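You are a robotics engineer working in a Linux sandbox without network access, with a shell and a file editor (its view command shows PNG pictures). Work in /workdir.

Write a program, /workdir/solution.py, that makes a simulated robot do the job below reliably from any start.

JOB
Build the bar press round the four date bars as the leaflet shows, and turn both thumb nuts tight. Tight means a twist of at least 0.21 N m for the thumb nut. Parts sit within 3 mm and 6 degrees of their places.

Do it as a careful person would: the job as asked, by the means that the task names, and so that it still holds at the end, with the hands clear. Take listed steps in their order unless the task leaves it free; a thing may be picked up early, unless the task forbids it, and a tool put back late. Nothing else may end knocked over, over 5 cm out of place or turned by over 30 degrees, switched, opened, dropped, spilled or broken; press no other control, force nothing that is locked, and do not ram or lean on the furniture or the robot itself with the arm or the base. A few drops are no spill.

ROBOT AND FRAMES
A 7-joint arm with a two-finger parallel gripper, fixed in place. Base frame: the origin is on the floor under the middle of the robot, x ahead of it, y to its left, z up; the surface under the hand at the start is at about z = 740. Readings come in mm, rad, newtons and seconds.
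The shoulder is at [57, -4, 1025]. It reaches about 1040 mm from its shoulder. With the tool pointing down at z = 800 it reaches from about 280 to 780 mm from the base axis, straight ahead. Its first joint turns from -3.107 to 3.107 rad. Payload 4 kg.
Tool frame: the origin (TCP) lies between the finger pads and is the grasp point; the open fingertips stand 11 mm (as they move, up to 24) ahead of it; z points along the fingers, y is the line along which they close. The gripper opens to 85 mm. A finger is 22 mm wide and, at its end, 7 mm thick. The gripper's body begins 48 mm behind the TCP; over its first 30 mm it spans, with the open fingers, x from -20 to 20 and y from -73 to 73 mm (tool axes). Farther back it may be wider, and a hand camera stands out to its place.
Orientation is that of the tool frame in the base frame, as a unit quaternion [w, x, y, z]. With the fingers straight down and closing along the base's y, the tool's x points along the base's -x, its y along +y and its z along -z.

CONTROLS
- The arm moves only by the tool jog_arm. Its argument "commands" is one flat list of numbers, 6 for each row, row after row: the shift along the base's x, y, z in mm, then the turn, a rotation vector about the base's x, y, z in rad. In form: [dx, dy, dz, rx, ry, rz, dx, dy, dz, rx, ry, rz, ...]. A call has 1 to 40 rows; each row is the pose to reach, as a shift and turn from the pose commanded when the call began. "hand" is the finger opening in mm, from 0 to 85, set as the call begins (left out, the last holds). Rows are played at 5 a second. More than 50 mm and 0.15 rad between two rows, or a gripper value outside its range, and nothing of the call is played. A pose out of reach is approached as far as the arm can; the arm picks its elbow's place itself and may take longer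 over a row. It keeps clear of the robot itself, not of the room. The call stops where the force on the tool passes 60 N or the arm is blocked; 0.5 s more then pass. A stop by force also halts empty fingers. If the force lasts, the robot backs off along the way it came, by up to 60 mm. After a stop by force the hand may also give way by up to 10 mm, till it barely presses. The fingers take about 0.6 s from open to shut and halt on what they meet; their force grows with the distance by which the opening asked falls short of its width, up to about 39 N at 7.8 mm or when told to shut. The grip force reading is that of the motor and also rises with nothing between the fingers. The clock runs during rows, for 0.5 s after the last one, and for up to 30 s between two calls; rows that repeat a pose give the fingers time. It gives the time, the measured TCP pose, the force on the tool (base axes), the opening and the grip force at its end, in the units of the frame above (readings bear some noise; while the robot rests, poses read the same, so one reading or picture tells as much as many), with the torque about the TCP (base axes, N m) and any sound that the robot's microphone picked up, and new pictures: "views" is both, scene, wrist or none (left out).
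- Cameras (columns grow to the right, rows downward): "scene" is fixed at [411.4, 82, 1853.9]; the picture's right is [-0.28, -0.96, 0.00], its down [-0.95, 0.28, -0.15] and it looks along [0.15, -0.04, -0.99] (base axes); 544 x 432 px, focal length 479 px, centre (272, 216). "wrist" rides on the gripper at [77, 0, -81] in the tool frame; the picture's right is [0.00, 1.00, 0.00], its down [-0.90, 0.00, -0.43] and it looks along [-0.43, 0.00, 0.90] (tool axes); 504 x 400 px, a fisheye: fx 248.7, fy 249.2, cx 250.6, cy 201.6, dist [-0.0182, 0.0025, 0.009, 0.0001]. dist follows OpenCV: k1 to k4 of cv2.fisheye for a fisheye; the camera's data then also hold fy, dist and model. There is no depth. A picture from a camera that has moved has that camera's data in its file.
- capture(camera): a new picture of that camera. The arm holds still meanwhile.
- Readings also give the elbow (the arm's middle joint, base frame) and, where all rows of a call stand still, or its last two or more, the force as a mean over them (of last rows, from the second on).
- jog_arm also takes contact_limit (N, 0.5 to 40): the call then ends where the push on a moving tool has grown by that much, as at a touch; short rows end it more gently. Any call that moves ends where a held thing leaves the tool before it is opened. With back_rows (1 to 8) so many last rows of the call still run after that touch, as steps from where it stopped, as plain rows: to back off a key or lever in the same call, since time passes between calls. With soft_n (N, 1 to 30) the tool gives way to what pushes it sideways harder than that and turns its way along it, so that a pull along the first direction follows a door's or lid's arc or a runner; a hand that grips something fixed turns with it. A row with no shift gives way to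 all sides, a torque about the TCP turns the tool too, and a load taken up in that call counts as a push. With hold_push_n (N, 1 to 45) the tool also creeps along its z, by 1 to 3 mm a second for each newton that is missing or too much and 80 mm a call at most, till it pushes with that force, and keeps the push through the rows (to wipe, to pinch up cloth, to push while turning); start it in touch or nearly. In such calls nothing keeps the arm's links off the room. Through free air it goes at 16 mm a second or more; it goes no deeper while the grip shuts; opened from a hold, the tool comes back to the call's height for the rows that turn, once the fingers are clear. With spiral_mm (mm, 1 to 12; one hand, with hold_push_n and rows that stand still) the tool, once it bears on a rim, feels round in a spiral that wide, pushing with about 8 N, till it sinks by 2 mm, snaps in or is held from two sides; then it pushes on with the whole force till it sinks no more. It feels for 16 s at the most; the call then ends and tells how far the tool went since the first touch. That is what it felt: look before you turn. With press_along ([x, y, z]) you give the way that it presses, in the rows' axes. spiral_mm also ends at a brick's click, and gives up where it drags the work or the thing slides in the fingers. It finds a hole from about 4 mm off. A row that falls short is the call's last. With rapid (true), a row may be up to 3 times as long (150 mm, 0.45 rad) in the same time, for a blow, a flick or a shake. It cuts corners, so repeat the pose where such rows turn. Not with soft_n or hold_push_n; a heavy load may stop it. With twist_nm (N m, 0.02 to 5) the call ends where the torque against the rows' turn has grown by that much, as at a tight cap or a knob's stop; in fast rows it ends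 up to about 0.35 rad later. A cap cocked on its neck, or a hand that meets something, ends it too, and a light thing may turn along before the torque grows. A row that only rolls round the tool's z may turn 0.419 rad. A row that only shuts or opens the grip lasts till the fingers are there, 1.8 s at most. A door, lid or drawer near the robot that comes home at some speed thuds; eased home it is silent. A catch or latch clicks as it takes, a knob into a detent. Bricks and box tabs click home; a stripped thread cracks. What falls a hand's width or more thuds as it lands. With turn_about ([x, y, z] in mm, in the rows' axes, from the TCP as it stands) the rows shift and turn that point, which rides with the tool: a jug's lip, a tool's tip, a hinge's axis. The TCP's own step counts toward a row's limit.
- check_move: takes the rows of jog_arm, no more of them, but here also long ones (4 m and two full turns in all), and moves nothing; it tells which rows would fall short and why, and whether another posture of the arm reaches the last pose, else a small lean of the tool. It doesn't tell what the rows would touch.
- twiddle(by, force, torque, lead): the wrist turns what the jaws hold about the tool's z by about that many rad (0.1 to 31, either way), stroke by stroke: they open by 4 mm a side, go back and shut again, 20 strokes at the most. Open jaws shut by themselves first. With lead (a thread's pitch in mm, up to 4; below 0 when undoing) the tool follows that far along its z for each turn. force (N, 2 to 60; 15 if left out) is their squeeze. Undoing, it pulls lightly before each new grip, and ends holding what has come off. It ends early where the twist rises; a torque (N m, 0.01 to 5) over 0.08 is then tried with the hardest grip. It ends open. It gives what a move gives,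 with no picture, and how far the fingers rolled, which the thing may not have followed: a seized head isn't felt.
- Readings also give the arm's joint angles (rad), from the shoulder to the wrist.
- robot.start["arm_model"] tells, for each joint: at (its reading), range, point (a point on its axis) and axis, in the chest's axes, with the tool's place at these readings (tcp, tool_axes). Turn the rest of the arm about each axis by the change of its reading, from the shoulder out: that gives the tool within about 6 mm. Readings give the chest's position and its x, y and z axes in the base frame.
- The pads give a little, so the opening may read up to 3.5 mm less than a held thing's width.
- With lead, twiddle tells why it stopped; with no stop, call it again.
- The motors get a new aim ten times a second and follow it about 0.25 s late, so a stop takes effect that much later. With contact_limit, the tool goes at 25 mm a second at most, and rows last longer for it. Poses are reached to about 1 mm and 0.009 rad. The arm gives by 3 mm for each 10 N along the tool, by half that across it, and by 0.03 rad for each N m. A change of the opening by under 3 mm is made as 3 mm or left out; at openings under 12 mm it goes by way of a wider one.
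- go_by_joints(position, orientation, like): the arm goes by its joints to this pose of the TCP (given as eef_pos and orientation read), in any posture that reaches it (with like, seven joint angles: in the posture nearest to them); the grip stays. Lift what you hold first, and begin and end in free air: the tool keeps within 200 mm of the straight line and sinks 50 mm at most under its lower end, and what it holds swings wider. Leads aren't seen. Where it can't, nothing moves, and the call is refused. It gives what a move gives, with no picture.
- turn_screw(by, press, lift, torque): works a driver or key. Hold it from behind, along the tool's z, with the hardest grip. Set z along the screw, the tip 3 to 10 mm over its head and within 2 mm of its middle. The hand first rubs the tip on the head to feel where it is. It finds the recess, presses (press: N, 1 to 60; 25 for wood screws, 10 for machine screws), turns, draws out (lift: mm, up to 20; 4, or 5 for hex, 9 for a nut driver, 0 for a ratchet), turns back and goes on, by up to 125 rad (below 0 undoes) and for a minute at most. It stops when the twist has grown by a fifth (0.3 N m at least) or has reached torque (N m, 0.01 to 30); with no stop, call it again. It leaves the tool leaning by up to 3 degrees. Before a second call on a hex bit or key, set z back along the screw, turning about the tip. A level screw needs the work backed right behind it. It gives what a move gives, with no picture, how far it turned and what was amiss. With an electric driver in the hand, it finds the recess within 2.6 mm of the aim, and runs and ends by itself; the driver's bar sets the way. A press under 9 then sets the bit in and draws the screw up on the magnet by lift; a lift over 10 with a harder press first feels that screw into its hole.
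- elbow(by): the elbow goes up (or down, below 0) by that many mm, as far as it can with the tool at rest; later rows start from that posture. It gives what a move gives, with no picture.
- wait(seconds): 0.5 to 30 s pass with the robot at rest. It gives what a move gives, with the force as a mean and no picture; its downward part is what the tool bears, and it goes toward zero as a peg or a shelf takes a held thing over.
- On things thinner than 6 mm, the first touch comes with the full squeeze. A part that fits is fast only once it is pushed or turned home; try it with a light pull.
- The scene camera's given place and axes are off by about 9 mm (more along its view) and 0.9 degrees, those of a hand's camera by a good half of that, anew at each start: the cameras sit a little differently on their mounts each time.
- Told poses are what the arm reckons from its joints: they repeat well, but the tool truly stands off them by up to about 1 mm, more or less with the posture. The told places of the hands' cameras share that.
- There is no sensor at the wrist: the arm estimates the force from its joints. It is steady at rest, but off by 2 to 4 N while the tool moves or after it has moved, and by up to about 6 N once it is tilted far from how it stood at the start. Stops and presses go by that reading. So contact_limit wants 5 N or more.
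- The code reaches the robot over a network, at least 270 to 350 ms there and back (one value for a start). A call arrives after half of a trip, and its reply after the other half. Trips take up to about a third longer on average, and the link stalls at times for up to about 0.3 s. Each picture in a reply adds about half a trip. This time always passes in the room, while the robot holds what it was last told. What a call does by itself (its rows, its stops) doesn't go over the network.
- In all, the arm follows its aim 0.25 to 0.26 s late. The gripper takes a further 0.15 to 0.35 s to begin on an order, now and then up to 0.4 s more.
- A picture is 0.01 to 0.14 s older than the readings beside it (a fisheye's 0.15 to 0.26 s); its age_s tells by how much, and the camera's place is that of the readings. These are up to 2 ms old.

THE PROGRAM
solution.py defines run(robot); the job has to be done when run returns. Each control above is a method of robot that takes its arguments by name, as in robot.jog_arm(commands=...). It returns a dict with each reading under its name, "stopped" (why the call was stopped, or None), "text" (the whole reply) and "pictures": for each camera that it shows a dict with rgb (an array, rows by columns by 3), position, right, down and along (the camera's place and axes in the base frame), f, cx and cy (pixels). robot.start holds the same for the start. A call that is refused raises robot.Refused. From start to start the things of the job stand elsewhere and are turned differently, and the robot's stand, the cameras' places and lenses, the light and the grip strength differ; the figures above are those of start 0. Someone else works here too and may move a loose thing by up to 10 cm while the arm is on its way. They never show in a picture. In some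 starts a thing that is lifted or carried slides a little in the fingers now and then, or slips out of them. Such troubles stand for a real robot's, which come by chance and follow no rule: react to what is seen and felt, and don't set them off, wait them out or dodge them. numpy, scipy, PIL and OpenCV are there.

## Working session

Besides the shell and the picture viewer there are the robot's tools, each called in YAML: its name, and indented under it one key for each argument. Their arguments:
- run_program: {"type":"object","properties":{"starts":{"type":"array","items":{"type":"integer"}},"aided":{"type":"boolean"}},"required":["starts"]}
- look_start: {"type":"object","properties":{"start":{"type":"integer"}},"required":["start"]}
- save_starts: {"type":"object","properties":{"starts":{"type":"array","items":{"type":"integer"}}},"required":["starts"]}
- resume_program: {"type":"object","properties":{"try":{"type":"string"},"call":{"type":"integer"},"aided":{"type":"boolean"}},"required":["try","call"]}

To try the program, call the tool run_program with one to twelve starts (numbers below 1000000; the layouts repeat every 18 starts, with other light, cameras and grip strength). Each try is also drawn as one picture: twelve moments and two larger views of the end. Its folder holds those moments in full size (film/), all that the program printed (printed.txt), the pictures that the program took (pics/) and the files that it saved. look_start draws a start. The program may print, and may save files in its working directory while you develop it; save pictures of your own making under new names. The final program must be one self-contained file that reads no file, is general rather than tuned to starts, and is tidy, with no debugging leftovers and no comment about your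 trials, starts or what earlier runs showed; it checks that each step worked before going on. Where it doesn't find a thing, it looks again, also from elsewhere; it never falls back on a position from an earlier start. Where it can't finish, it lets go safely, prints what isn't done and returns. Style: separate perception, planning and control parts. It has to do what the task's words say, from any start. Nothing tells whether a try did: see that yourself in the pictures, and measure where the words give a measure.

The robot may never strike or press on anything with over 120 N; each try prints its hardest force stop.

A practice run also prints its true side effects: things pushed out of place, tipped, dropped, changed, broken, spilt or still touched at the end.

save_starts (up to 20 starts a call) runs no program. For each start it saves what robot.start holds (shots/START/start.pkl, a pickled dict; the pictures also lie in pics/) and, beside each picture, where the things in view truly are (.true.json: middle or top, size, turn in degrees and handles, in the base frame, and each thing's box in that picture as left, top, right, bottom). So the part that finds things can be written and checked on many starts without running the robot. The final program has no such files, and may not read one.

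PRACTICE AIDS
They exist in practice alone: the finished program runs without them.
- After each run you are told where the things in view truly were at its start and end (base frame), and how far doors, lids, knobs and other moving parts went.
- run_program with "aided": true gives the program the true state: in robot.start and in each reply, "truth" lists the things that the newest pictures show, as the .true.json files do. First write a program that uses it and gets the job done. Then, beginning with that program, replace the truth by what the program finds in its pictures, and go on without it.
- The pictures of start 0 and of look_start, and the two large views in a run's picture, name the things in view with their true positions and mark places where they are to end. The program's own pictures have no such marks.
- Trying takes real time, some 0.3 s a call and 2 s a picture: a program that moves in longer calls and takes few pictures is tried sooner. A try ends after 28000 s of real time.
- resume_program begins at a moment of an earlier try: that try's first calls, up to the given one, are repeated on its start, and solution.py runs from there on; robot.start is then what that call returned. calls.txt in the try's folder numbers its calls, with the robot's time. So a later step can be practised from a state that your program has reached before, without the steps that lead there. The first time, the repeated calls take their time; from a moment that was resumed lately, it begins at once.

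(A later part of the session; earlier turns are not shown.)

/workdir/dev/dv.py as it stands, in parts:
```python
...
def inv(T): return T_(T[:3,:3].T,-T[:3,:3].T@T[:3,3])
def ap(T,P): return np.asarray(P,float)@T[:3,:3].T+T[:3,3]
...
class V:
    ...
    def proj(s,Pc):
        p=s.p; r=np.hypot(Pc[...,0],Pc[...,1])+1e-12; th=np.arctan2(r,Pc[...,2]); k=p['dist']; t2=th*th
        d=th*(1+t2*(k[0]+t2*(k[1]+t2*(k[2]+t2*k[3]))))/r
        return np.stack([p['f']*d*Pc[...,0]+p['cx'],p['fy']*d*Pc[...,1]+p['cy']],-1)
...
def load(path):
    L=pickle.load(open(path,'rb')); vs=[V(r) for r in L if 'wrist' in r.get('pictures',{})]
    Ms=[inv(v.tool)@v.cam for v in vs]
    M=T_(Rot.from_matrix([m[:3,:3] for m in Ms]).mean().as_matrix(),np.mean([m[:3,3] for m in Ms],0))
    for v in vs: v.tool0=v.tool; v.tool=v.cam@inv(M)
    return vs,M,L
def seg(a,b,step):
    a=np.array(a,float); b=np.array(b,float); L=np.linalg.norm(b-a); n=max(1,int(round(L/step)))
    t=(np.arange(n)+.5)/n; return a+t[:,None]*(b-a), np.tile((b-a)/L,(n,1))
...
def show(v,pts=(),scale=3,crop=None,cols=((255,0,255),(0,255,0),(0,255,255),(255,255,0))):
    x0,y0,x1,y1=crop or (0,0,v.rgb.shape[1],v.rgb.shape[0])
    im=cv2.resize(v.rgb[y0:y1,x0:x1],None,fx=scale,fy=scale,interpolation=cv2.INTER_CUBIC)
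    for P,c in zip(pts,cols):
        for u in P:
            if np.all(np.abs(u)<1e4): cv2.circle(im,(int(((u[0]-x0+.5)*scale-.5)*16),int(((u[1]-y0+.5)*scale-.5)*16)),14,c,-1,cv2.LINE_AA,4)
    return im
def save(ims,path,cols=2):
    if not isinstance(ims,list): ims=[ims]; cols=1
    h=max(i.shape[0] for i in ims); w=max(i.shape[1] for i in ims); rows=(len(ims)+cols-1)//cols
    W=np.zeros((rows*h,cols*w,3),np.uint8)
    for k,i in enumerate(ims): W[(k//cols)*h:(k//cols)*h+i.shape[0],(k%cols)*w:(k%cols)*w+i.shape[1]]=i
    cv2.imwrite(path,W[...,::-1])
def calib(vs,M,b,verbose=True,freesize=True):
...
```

```bash
cd /workdir/dev; cat > c2.py <<'EOF'
from dv import *
np.set_printoptions(suppress=True,linewidth=200)
for s in (4,5,6):
    vs,M,L=load(f'../runs/004_start{s}/log.pkl')
    A=np.vstack([np.hstack([v.tool[:3,:3],np.eye(3)]) for v in vs]); y=np.concatenate([v.cam[:3,3]-v.tool0[:3,3] for v in vs])
    x=np.linalg.lstsq(A,y,rcond=None)[0]; print(s,x.round(2),(A@x-y).std())
    for v in vs[:20]:
        print(v.tool0[:3,3],np.round(v.cam[:3,3]-v.tool0[:3,3]-v.tool[:3,:3]@[77,0,-81.35],2),np.round(Rot.from_matrix(v.tool0[:3,:3]@v.tool[:3,:3].T).as_rotvec()*1000,1),v.r['joint angles'])
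    if s==5: break
EOF
python3 c2.py
```

```text
4 [ 76.99   0.01 -81.5   -1.13  -0.26  -0.18] 0.14935161681189926
[ 390.1 -243.6 1128.6] [-1.14 -0.34  0.11] [-0.5 -0.5 -0.2] [-0.281, 0.236, 0.483, 1.342, -0.11, 1.588, -2.389]
[500.   -0.5 929.7] [-1.28  0.01 -0.24] [-0.7  0.3  0.5] [0.812, 0.894, 1.539, 1.733, -0.901, 1.45, -3.061]
[499.9  -0.9 929.3] [-1.1  -0.18 -0.12] [ 0.8 -1.3  1.6] [0.703, 1.381, 2.105, 1.738, -1.262, 2.051, -3.061]
[498.9  -1.3 929.4] [-1.03 -0.61 -0.06] [ 1.2 -0.3 -0.9] [0.705, 1.379, 2.105, 1.742, -1.26, 2.047, -3.058]
[498.1  -1.6 929.4] [-1.1  -0.24 -0.34] [-1.4 -0.8  0.4] [0.705, 1.379, 2.105, 1.745, -1.258, 2.047, -3.063]
[497.4  -2.5 929.5] [-1.24 -0.07 -0.34] [-1.1 -0.2 -0.4] [0.703, 1.375, 2.105, 1.751, -1.26, 2.047, -3.063]
[499.9  -0.1 929.3] [-1.21 -0.02 -0.18] [0.9 0.  0.3] [0.808, 0.845, 1.478, 1.738, -0.86, 1.396, -0.742]
[499.4   0.5 929.6] [-0.98 -0.19 -0.23] [ 0.2 -2.  -1. ] [0.826, 0.967, 1.632, 1.738, -0.962, 1.522, -1.442]
[500.2  -0.7 890.9] [-1.22 -0.12 -0.3 ] [-1.1 -2.8 -0.6] [0.808, 1.023, 1.583, 1.794, -1.028, 1.464, -1.389]
[500.6   0.5 889.5] [-1.25 -0.24  0.01] [-0.8 -3.2  0.5] [0.792, 0.913, 1.442, 1.792, -0.935, 1.339, -0.693]
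[499.6  -0.2 890.4] [-1.09 -0.44 -0.21] [ 0.8 -1.1  0.4] [0.752, 0.796, 1.281, 1.792, -0.819, 1.215, -0.012]
[500.1   0.3 889.7] [-1.29 -0.13  0.13] [-0.6 -1.1 -0.2] [0.684, 0.688, 1.091, 1.794, -0.684, 1.096, 0.651]
[499.3  -0.2 889.7] [-0.92 -0.22  0.08] [-0.2 -1.8  1.4] [0.579, 0.604, 0.89, 1.792, -0.552, 1.016, 1.312]
[500.7   0.1 890.3] [-1.24 -0.11 -0.13] [-1.  -0.4  0.9] [0.454, 0.546, 0.675, 1.78, -0.407, 0.962, 1.957]
[499.8   0.5 890. ] [-1.25 -0.65 -0.08] [-0.6 -1.8 -1.4] [0.316, 0.506, 0.459, 1.78, -0.274, 0.92, 2.618]
[500.3  -0.8 899.8] [-1.25 -0.56 -0.01] [-0.1 -1.2 -0.7] [0.023, 0.572, 0.473, 1.745, -0.714, 1.176, 2.361]
[499.7   0.5 900.6] [-0.86 -0.33  0.07] [-0.  0. -1.] [0.838, 0.674, 0.873, 1.744, -0.08, 0.969, 1.543]
[500.   -0.6 899.3] [-1.13 -0.11 -0.03] [-1.4 -2.4  1.1] [0.703, 0.368, 0.904, 2.225, -0.99, 0.396, 0.977]
[499.8   0.1 900. ] [-1.16 -0.33  0.19] [ 0.  -1.2 -0.3] [0.67, 0.649, 1.054, 1.778, -0.63, 1.098, 0.6]
[499.8   0.1 900.2] [-1.09 -0.29  0.13] [-0.4 -0.4 -0.3] [0.67, 0.649, 1.054, 1.778, -0.63, 1.096, 0.6]
5 [ 76.75  -0.03 -81.26   0.26  -1.09   0.06] 0.1436011627737937
[ 456.3  295.2 1034.6] [ 0.34 -0.95  0.18] [2.4 0.4 0.7] [0.531, 0.466, -0.176, 1.297, 0.08, 1.388, 2.438]
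[544.2  21.1 929.9] [ 0.42 -1.01 -0.14] [3.  0.5 0.1] [-0.632, 1.037, -1.506, 1.525, 1.037, 1.536, 3.058]
[542.4  22.  929.7] [ 0.47 -1.04  0.11] [1.9 0.8 1.2] [-0.525, 1.429, -2.047, 1.536, 1.435, 2.051, 3.058]
[541.5  23.1 929.7] [ 0.46 -0.83 -0.06] [ 1.8  2.1 -0.4] [-0.524, 1.429, -2.047, 1.539, 1.433, 2.049, 3.061]
[540.8  23.2 929.8] [ 0.36 -1.14 -0.07] [1.7 1.7 0.1] [-0.524, 1.429, -2.047, 1.541, 1.431, 2.049, 3.06]
[539.8  24.3 930. ] [ 0.47 -0.91 -0.5 ] [2.1 1.6 0.1] [-0.524, 1.428, -2.046, 1.545, 1.428, 2.049, 3.063]
[544.   20.4 930. ] [ 0.44 -1.24  0.46] [ 2.  -0.8 -0.6] [-0.625, 1.021, -1.478, 1.518, 1.018, 1.529, 0.717]
[543.6  21.3 929.7] [ 0.5  -1.41  0.16] [ 3.  -0.2 -0.6] [-0.628, 1.115, -1.611, 1.522, 1.114, 1.628, 1.442]
[544.5  20.7 889.8] [ 0.34 -1.26 -0.05] [ 3.3 -0.6 -0.1] [-0.632, 1.162, -1.56, 1.578, 1.159, 1.557, 1.417]
[543.8  21.4 890.4] [ 0.47 -1.26  0.17] [ 2.3 -0.4 -1.8] [-0.623, 1.079, -1.449, 1.581, 1.079, 1.464, 0.67]
[544.1  21.2 889.8] [ 0.23 -1.25  0.  ] [ 2.6 -0.2  0.7] [-0.614, 0.99, -1.321, 1.585, 0.977, 1.356, -0.045]
[544.3  21.  889.9] [ 0.16 -1.22 -0.12] [ 2.3 -0.4  0.7] [-0.579, 0.892, -1.168, 1.585, 0.853, 1.25, -0.74]
[544.3  20.4 890. ] [ 0.01 -1.    0.01] [1.2 0.3 0.5] [-0.517, 0.796, -0.986, 1.587, 0.712, 1.155, -1.421]
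[543.1  21.  890.3] [ 0.3  -0.98 -0.12] [ 0.9 -0.4  0.6] [-0.436, 0.716, -0.803, 1.593, 0.565, 1.079, -2.086]
[544.4  21.2 889.5] [ 0.4  -0.82  0.07] [ 1.6  0.2 -0.7] [-0.332, 0.656, -0.604, 1.593, 0.417, 1.025, -2.756]
[543.9  20.8 900. ] [ 0.45 -0.9   0.03] [ 1.4 -0.3  1.2] [-0.045, 0.723, -0.59, 1.538, 0.801, 1.314, -2.377]
[543.7  21.1 900.4] [ 0.63 -0.79  0.19] [1.  0.8 0.5] [-0.77, 0.859, -0.997, 1.559, 0.295, 1.038, -1.744]
[544.6  21.4 899.9] [-0.02 -0.91 -0.13] [ 2.8 -0.4  1.5] [-0.684, 0.614, -1.066, 2.042, 1.208, 0.641, -1.14]
[543.5  20.6 900.2] [-0.16 -1.04 -0.11] [ 1.6 -0.5 -0.4] [-0.571, 0.853, -1.131, 1.571, 0.799, 1.246, -0.702]
[543.5  20.4 900.4] [-0.1  -0.96 -0.16] [ 2.   0.3 -0.2] [-0.571, 0.852, -1.131, 1.571, 0.799, 1.246, -0.702]
```

```bash
cd /workdir/dev; cat > c3.py <<'EOF'
from dv import *
np.set_printoptions(suppress=True,linewidth=200)
for s in (4,5,6):
    vs,M,L=load(f'../runs/004_start{s}/log.pkl')
    b=L[0]['truth'][0]
    M2,B=calib(vs[1:19],M,b)
    for v in vs: v.tool=v.tool0
    M2,B=calib(vs[1:19],M,b)
EOF
python3 c3.py
```

```text
mount d [-2.64  6.98 -2.23] [ 0.36  0.14 -0.02] abs [ 71.39  -2.78 -86.35] base [528.92   0.08 750.29] 10.15 [530.0, 0.0, 791.0] 10.0 size 249.83154586445394 124.28942974897623
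 resid [(138, 0.13), (157, 0.25), (157, 0.2), (158, 0.22), (157, 0.25), (183, 0.14), (131, 0.14), (116, 0.15), (149, 0.15), (155, 0.18), (128, 0.26), (143, 0.29), (146, 0.17), (124, 0.25), (92, 0.15), (185, 0.16), (106, 0.12), (138, 0.19)]
mount d [-2.27  6.95 -2.85] [0.41 0.07 0.21] abs [ 71.68  -2.41 -86.91] base [530.43   0.18 749.94] 9.92 [530.0, 0.0, 791.0] 10.0 size 250.78093308300853 124.7986936551397
 resid [(138, 0.21), (156, 0.24), (157, 0.23), (159, 0.3), (158, 0.36), (184, 0.17), (131, 0.15), (116, 0.16), (150, 0.18), (155, 0.3), (127, 0.2), (144, 0.26), (148, 0.28), (124, 0.4), (92, 0.12), (186, 0.23), (106, 0.17), (138, 0.17)]
mount d [ 3.77 -1.11  3.09] [-0.38  0.18  0.91] abs [ 76.66   3.88 -78.05] base [573.88  19.72 751.17] 171.61 [574.0, 21.0, 791.0] 172.0 size 249.39623613407272 124.4658268719482
 resid [(134, 0.23), (141, 0.15), (142, 0.14), (142, 0.17), (143, 0.2), (183, 0.22), (130, 0.15), (113, 0.21), (137, 0.29), (150, 0.28), (122, 0.16), (140, 0.26), (134, 0.15), (118, 0.18), (87, 0.15), (181, 0.18), (102, 0.18), (131, 0.33)]
mount d [ 3.64 -1.16  3.34] [-0.4   0.18  0.75] abs [ 76.59   3.76 -77.8 ] base [573.59  21.29 750.51] 171.75 [574.0, 21.0, 791.0] 172.0 size 249.801263942685 124.70062693436509
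 resid [(136, 0.17), (141, 0.18), (142, 0.2), (142, 0.14), (144, 0.26), (184, 0.14), (130, 0.17), (113, 0.2), (138, 0.21), (150, 0.18), (122, 0.25), (141, 0.24), (135, 0.22), (118, 0.25), (87, 0.2), (182, 0.17), (102, 0.19), (134, 0.32)]
mount d [ 1.03  3.24 -1.37] [-0.47 -0.2   0.23] abs [ 74.56   0.64 -84.02] base [524.22  38.07 750.74] 154.52 [523.0, 38.0, 791.0] 154.0 size 250.17229165318315 125.19362598751866
 resid [(146, 0.2), (184, 0.19), (183, 0.29), (182, 0.17), (182, 0.21), (164, 0.14), (127, 0.15), (114, 0.13), (142, 0.12), (165, 0.1), (133, 0.1), (131, 0.18), (144, 0.24), (123, 0.14), (91, 0.19), (178, 0.17), (107, 0.16), (140, 0.16)]
mount d [ 1.49  3.07 -0.85] [-0.5  -0.18  0.08] abs [ 74.49   1.09 -83.47] base [523.33  37.48 750.66] 154.66 [523.0, 38.0, 791.0] 154.0 size 249.7823662512732 124.97144528014105
 resid [(145, 0.15), (183, 0.38), (183, 0.38), (183, 0.28), (182, 0.23), (164, 0.15), (127, 0.17), (114, 0.15), (141, 0.13), (165, 0.14), (133, 0.14), (131, 0.39), (143, 0.25), (123, 0.11), (91, 0.16), (178, 0.22), (107, 0.3), (140, 0.34)]
```

```bash
cd /workdir/dev; cat > c4.py <<'EOF'
from dv import *
vs,M,L=load('../runs/004_start6/log.pkl')
M2,B=pickle.load(open('cal6.pkl','rb'))
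ims=[]
def box(lo,hi,step=1.5):
    out=[]
    for ax in range(3):
        o=[a for a in range(3) if a!=ax]
        for i in (0,1):
            for j in (0,1):
                a=np.array(lo,float); a[o[0]]=(lo,hi)[i][o[0]]; a[o[1]]=(lo,hi)[j][o[1]]; b=a.copy(); b[ax]=hi[ax]; out.append(seg(a,b,step)[0])
    return np.vstack(out)
for v,tip,crop in ((vs[-1],11,(90,215,220,345)),(vs[-5],22,(170,205,300,335)),(vs[-3],24,(185,205,315,335)),(vs[-2],24,(185,205,315,335))):
    g=v.gap/2
    P=np.vstack([box((-11,g,tip-37.5),(11,g+7,tip)),box((-11,-g-7,tip-37.5),(11,-g,tip))])
    v.rgb=(255*(v.rgb/255.)**.55).astype(np.uint8)
    ims.append(show(v,[v.proj(ap(inv(M2),P))],7,crop))
save(ims,'../tmp/a.png')
EOF
python3 c4.py
```

```text
(no output)
```

View /workdir/tmp/a.png

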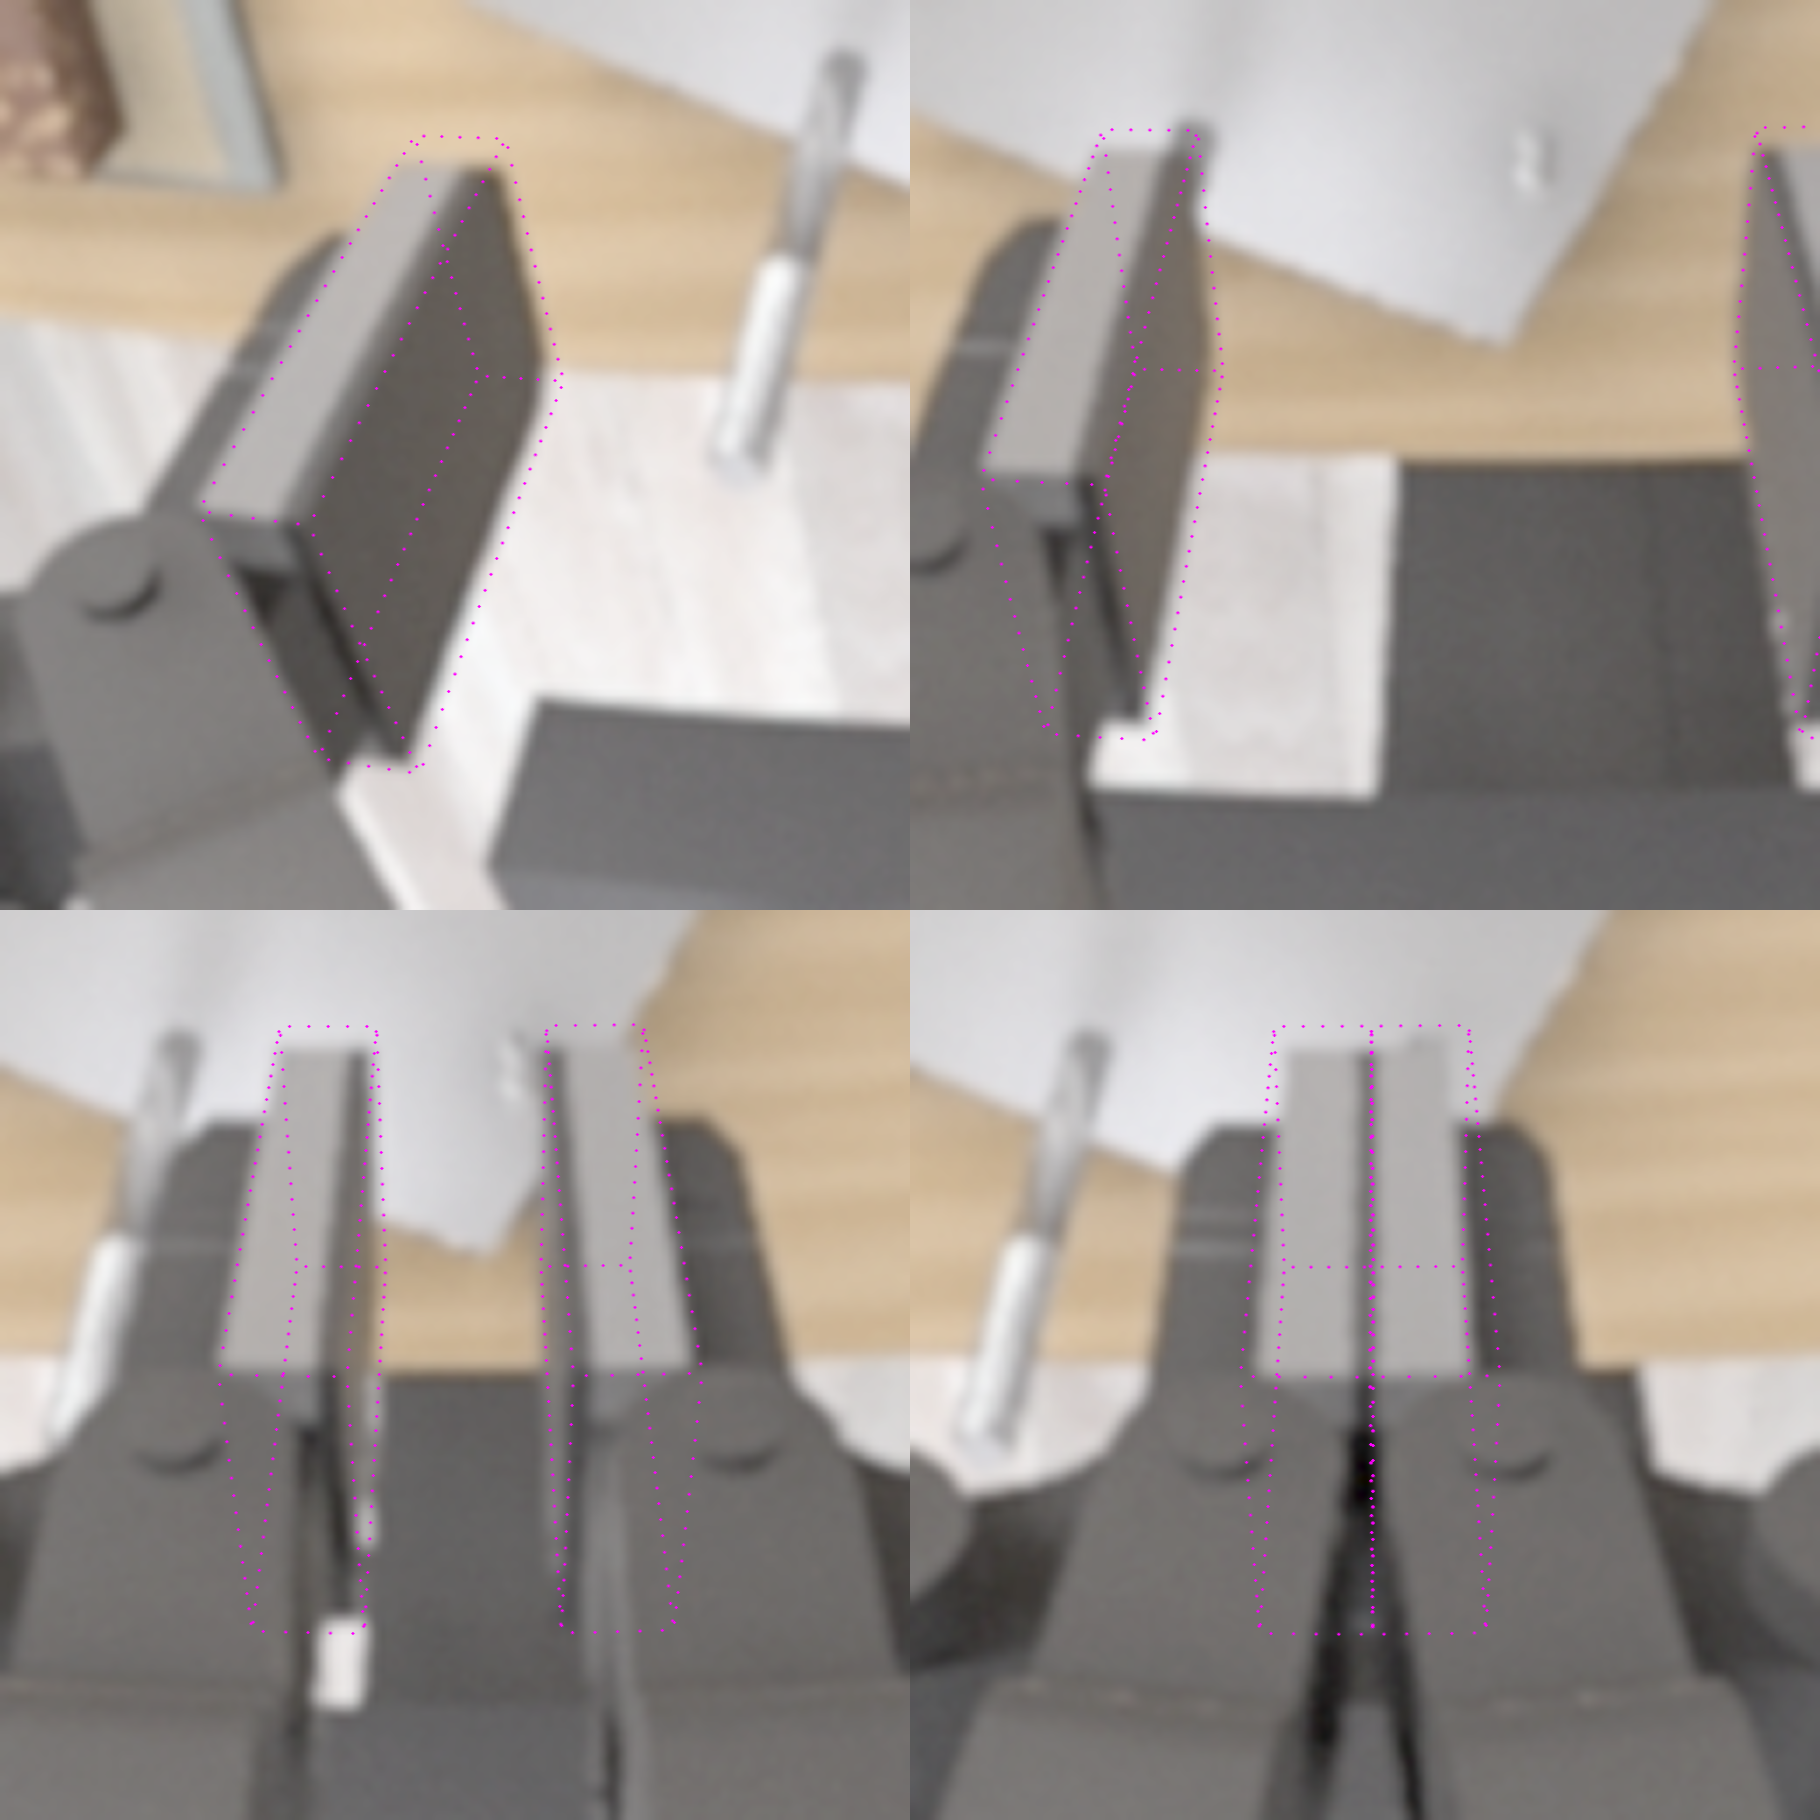

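```bash
cd /workdir; python3 -c "
import cv2,numpy as np
for i in range(18):
    g=cv2.imread(f'shots/{i}/pics/000_wrist.png',0).astype(np.float32)
    m=np.hypot(cv2.Sobel(g,5,1,0),cv2.Sobel(g,5,0,1)); g2=cv2.GaussianBlur(g,(0,0),1.5); m2=np.hypot(cv2.Sobel(g2,5,1,0),cv2.Sobel(g2,5,0,1))
    print(i,round(np.percentile(m[60:340,80:420],99)/np.percentile(m2[60:340,80:420],99),2),end=' | ')
"
cat > dev/explib.py <<'EOF'
import numpy as np, json, pickle, time, cv2
from scipy.spatial.transform import Rotation as Rot
np.set_printoptions(suppress=True,linewidth=200)
def rv(v): return cv2.Rodrigues(np.asarray(v,float))[0]
def quat_R(q): return Rot.from_quat([q[1],q[2],q[3],q[0]]).as_matrix()
DOWN=np.diag([-1.,1.,-1.])
def down(yaw,pitch=0,roll=0): return Rot.from_euler('ZYX',[yaw,pitch,roll],degrees=True).as_matrix()@DOWN
def split(R):
    z=R[:,2]; ax=np.cross([0,0,-1.],z); s=np.linalg.norm(ax); t=ax/s*np.arctan2(s,-z[2]) if s>1e-9 else np.zeros(3)
    Y=rv(t).T@R@DOWN; return t,np.arctan2(Y[1,0],Y[0,0])
def wrap(a): return (a+np.pi)%(2*np.pi)-np.pi
LOG=[]
class Arm:
    def __init__(s,robot):
        s.r=robot; s.psi=np.pi+robot.start['joint angles'][6]+np.arctan2(robot.start['eef_pos'][1],robot.start['eef_pos'][0]); s.take(robot.start)
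    def take(s,r):
        s.last=r; s.p=np.array(r['eef_pos'],float); s.R=quat_R(r['orientation']); LOG.append(r); s.psi+=wrap(split(s.R)[1]-s.psi); return r
    def go(s,p,R=None,step=45,hold=2,quiet=False,**kw):
        R=s.R if R is None else R; p=np.array(p,float)
        t0,_=split(s.R); t1,y1=split(R); mid=np.pi+np.arctan2(p[1],p[0]-60); y1=mid+wrap(y1-mid); y0=s.psi
        if abs(wrap(y1-y0))<.2: y1=y0+wrap(y1-y0)
        if abs(y1-y0)>2.6:
            s.go((s.p+p)/2,rv((t0+t1)/2)@down(np.degrees(y0+np.sign(y1-y0)*2.)),step,0,True); return s.go(p,R,step,hold,quiet,**kw)
        d=p-s.p
        n=int(max(1,np.ceil(np.linalg.norm(d)/step),np.ceil((abs(y1-y0)+np.linalg.norm(t1-t0))/0.14)))
        rows=[list(d*k/n)+list(Rot.from_matrix(rv(t0+(t1-t0)*k/n)@down(np.degrees(y0+(y1-y0)*k/n))@s.R.T).as_rotvec()) for k in range(1,n+1)]
        rows+= [rows[-1]]*hold
        s.psi=y1
        r=s.take(s.r.jog_arm(commands=[float(x) for r in rows for x in r],**kw))
        if not quiet: print('go',np.round(p,1),'err',np.round(s.p-p,2),np.round(Rot.from_matrix(s.R@R.T).as_rotvec()*1000,1),r['stopped'],r['joint angles'],r['force'],r['finger_gap'],r['finger_force'])
        return r
    def look(s,target,yaw,dist,tilt=0,**kw):
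        """camera's axis through target; tilt is the camera's angle from vertical"""
        R=down(yaw,25.5-tilt); along=R@[-.431,0,.902]; C=np.array(target)-along*dist
        return s.go(C-R@[77,0,-81],R,views='wrist',**kw)
EOF
cat > dev/e1.py <<'EOF'
def run(robot):
    a=Arm(robot); tr=robot.start['truth']
    b=tr[0]; bx,by,_=b['centre']
    a.go((a.p[0],a.p[1],1000))
    for yaw,z in [(45,930),(90,930),(135,900),(180,930),(225,900),(270,930),(315,900),(270,880),(180,880),(90,880)]:
        a.go((bx,by,z),down(yaw),views='wrist')
    for yaw in (90,180,270):
        a.look((bx,by,750),yaw,240,50)
    c,s=np.cos(np.radians(b['yaw'])),np.sin(np.radians(b['yaw']))
    for sg in (1,-1):
        e=np.array([bx+sg*95*c,by+sg*95*s,770]); a.go((e[0],e[1],930),down(b['yaw']+90))
        for yaw in (90,-90): 
            a.look(e,b['yaw']+yaw,190,35)
            a.go((e[0],e[1],930))
    a.go((bx,by,950),down(180))
    w=np.array(tr[1]['centre'])+[23,0,0]
    a.go((w[0]-30,w[1],950),down(180))
    for off,yaw,d,t in [((0,0,0),180,170,10),((0,-60,0),180,150,15),((0,60,0),180,150,15),((0,0,0),270,170,25),((0,-70,0),270,150,35),((0,0,0),340,170,35),((0,-60,0),340,160,35),((-100,0,0),340,170,35),((-100,0,0),270,170,35),((-100,0,0),180,170,25),((-200,-40,0),180,170,25),((-200,-40,0),270,170,45)]:
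        a.look(w+off,yaw,d,t)
    a.go((a.p[0],a.p[1],950)); k=np.array([w[0]-215,-200,765]); a.go((k[0],k[1],950),down(180))
    for off,yaw,d,t in [((0,0,0),180,160,25),((0,0,0),90,160,45),((0,0,0),270,160,45),((100,-50,0),270,160,50),((100,-50,0),180,160,25),((100,-50,0),90,160,50),((100,-50,0),30,160,30),((170,-50,0),180,190,20),((170,-130,0),180,160,35),((170,30,0),180,160,35),((170,-50,0),90,190,40),((170,-50,0),10,190,40)]:
        a.look(k+off,yaw,d,t)
    a.go((a.p[0],a.p[1],1000)); a.go((bx,by,1000),down(0))
    for y,z in ((100,930),(0,930),(-100,930),(100,990),(-60,990)):
        a.go((bx+150+(z-930)*.5,y+40,z-20),down(0,-35),views='wrist')
    a.go((bx,by,1000),down(180))
    for yaw in (180,120):
        R=down(yaw); a.go((bx+40,by,960),R)
        for z in range(950,900,-4): a.go((bx+40,by,z),R,hold=1)
    pickle.dump(LOG,open('log.pkl','wb'))
EOF
cat dev/explib.py dev/e1.py > solution.py
```

```text
0 2.0 | 1 1.71 | 2 1.68 | 3 1.55 | 4 1.54 | 5 1.82 | 6 1.48 | 7 1.84 | 8 1.51 | 9 1.51 | 10 1.81 | 11 1.52 | 12 2.06 | 13 1.52 | 14 1.93 | 15 1.69 | 16 1.8 | 17 1.86 | 
```

run_program:
  starts: [3]
  aided: true

```text
start 3: the program ran to its end; ended at 246 s after 97 calls; force stops 0; side effects: none; picture: runs/005_start3/film.png
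truly, at the start (base frame, mm): press base middle [471.0, 87.0, 791.0], turned -54.0 degrees; grooved wall middle [598.0, 350.0, 762.0], turned -94.0 degrees; grooved wall middle [638.0, 370.0, 762.0], turned 90.0 degrees; parting plate middle [508.0, 458.0, 764.0], turned -90.0 degrees; parting plate middle [508.0, 414.0, 764.0], turned -90.0 degrees; parting plate middle [508.0, 370.0, 764.0], turned -90.0 degrees; parting plate middle [508.0, 326.0, 764.0], turned -90.0 degrees; parting plate middle [508.0, 282.0, 764.0], turned -90.0 degrees; date bar middle [406.0, 436.0, 758.0], turned 97.0 degrees; pressing block middle [394.0, -164.0, 765.0], turned -86.0 degrees; date bar middle [437.0, 517.0, 750.0], turned 89.0 degrees; pressing block middle [361.0, -230.0, 765.0], turned 108.0 degrees; date bar middle [395.0, 342.0, 758.0], turned -90.0 degrees; pressing block middle [402.0, -280.0, 765.0], turned -86.0 degrees; date bar middle [395.0, 286.0, 758.0], turned -90.0 degrees; pressing block middle [406.0, -338.0, 765.0], turned -86.0 degrees
truly, at the end (base frame, mm): press base middle [471.0, 87.0, 791.0], turned -54.0 degrees; grooved wall middle [598.0, 350.0, 762.0], turned -94.0 degrees; grooved wall middle [638.0, 370.0, 762.0], turned 90.0 degrees; parting plate middle [508.0, 458.0, 764.0], turned -90.0 degrees; parting plate middle [508.0, 414.0, 764.0], turned -90.0 degrees; parting plate middle [508.0, 370.0, 764.0], turned -90.0 degrees; parting plate middle [508.0, 326.0, 764.0], turned -90.0 degrees; parting plate middle [508.0, 282.0, 764.0], turned -90.0 degrees; date bar middle [406.0, 436.0, 758.0], turned 97.0 degrees; pressing block middle [394.0, -164.0, 765.0], turned -86.0 degrees; date bar middle [437.0, 517.0, 750.0], turned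 89.0 degrees; pressing block middle [361.0, -230.0, 765.0], turned 108.0 degrees; date bar middle [395.0, 342.0, 758.0], turned -90.0 degrees; pressing block middle [402.0, -280.0, 765.0], turned -86.0 degrees; date bar middle [395.0, 286.0, 758.0], turned -90.0 degrees; pressing block middle [406.0, -338.0, 765.0], turned -86.0 degrees
2 0.1
go [511.  87. 914.] err [0.1 0.2 0. ] [ 0.  2. -4.] None [0.944, 0.843, 1.37, 1.693, -0.848, 1.342, 0.579] [1.4, 1.3, -0.4] 85.2 0.1
go [511.  87. 910.] err [-0.4  0.1 -0.2] [0. 2. 6.] None [0.942, 0.845, 1.361, 1.702, -0.853, 1.33, 0.593] [0.3, 1.4, -1.5] 85.2 0.2
go [511.  87. 906.] err [ 0.3 -0.5  0. ] [-6. -4. -4.] None [0.946, 0.852, 1.361, 1.709, -0.857, 1.316, 0.586] [-0.1, -0.7, 0.2] 85.2 0.0
go [511.  87. 902.] err [-0.1  0.5  0.5] [ 0.  2. -4.] None [0.939, 0.853, 1.353, 1.712, -0.864, 1.316, 0.592] [-0.6, 0.9, -1.2] 85.2 0.1
go [511.  87. 960.] err [ 0.2 -0.3 -0.6] [ 4.2 -4.7  2.7] None [0.981, 0.93, 1.623, 1.627, -0.935, 1.58, -0.377] [-0.1, 1.1, -0.9] 85.2 0.1
go [511.  87. 950.] err [0.6 0.  0.1] [-7.2 -0.5  4.4] None [0.983, 0.946, 1.614, 1.635, -0.939, 1.562, -0.377] [0.1, 0.1, -1.1] 85.2 0.1
go [511.  87. 946.] err [-0.5  0.   0.2] [ 1.   1.7 -4.5] None [0.977, 0.948, 1.607, 1.644, -0.946, 1.56, -0.377] [0.7, 0.4, -1.3] 85.2 0.1
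go [511.  87. 942.] err [-0.4  0.1 -0.1] [ 1.   1.7 -4.5] None [0.976, 0.953, 1.6, 1.651, -0.951, 1.552, -0.374] [1.5, 0.0, 0.5] 85.2 0.0
go [511.  87. 938.] err [ 0.4 -0.4 -0.3] [ 5.9 -5.7  4.4] None [0.977, 0.953, 1.595, 1.665, -0.96, 1.534, -0.358] [0.7, 1.1, -0.6] 85.2 0.1
go [511.  87. 934.] err [-0.4  0.3  0.7] [-7.2 -0.5  4.4] None [0.983, 0.962, 1.593, 1.665, -0.956, 1.531, -0.365] [0.4, 1.4, 0.4] 85.2 0.0
go [511.  87. 930.] err [ 0.2 -0.3 -0.8] [ 1.   1.7 -4.5] None [0.972, 0.967, 1.583, 1.669, -0.967, 1.527, -0.365] [0.9, 0.6, -1.3] 85.2 0.1
go [511.  87. 926.] err [ 0.3 -0.1  0.8] [-0.7  2.7  4.4] None [0.974, 0.979, 1.59, 1.674, -0.977, 1.531, -0.347] [0.7, 1.1, 0.5] 85.2 0.0
go [511.  87. 922.] err [-0.2  0.2 -0.5] [ 1.   1.7 -4.5] None [0.974, 0.984, 1.585, 1.682, -0.986, 1.522, -0.353] [-0.3, 0.7, -0.1] 85.2 0.0
go [511.  87. 918.] err [0.1 0.3 0.4] [ 2.5 -3.7  4.4] None [0.974, 0.986, 1.581, 1.693, -0.991, 1.511, -0.34] [-0.1, 0.5, -0.6] 85.2 0.1
go [511.  87. 914.] err [ 0.1  0.2 -0.1] [ 2.5 -3.7  4.4] None [0.974, 0.991, 1.574, 1.7, -0.997, 1.503, -0.337] [-0.5, -0.2, -1.0] 85.2 0.1
go [511.  87. 910.] err [-0.7  0.  -0.5] [-3.2  6.5 -4.5] None [0.97, 1.0, 1.569, 1.7, -0.998, 1.503, -0.346] [0.5, 1.8, 0.1] 85.2 0.1
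go [511.  87. 906.] err [ 0.6 -0.5  0.5] [ 2.5 -3.7 -4.5] None [0.969, 1.0, 1.564, 1.709, -1.009, 1.491, -0.339] [-0.5, 1.5, -0.2] 85.2 0.0
go [511.  87. 902.] err [ 0.   0.7 -0.5] [-1.5  5.5  4.4] None [0.969, 1.009, 1.553, 1.709, -1.009, 1.485, -0.333] [0.5, 1.2, 0.6] 85.2 0.0
```

```bash
cd /workdir/dev; cat > c5.py <<'EOF'
from dv import *
np.set_printoptions(suppress=True,linewidth=200)
vs,M,L=load('../runs/005_start3/log.pkl')
for v in vs: v.tool=v.tool0
print(len(vs))
M2,B=calib(vs[1:18],M,L[0]['truth'][0])
pickle.dump((M2,B),open('cal3.pkl','wb'))
def lab(v,i,s=1):
    im=cv2.resize(v.rgb,None,fx=s,fy=s,interpolation=cv2.INTER_CUBIC); cv2.putText(im,str(i),(5,20),0,.7,(255,255,0),2); return im
save([lab(vs[i],i,.9) for i in range(11,27)],'../tmp/a.png',4)
save([lab(vs[i],i,.9) for i in range(27,len(vs))][:20],'../tmp/b.png',4)
EOF
python3 c5.py; grep -c . ../runs/005_start3/printed.txt; awk '{print}' ../runs/005_start3/printed.txt | grep -v None | head
```

```text
47
mount d [ 1.13 -1.57  5.31] [ 0.03 -0.22 -0.62] abs [ 75.96   1.24 -75.88] base [471.34  87.68 750.48] -54.38 [471.0, 87.0, 791.0] -54.0 size 249.8825491447944 125.72009679105959
 resid [(169, 0.18), (140, 0.11), (121, 0.18), (150, 0.26), (143, 0.22), (139, 0.16), (123, 0.41), (121, 0.6), (128, 0.2), (119, 0.29), (113, 0.82), (120, 0.24), (111, 0.24), (111, 0.23), (114, 0.17), (111, 0.24), (112, 0.22)]
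88
```

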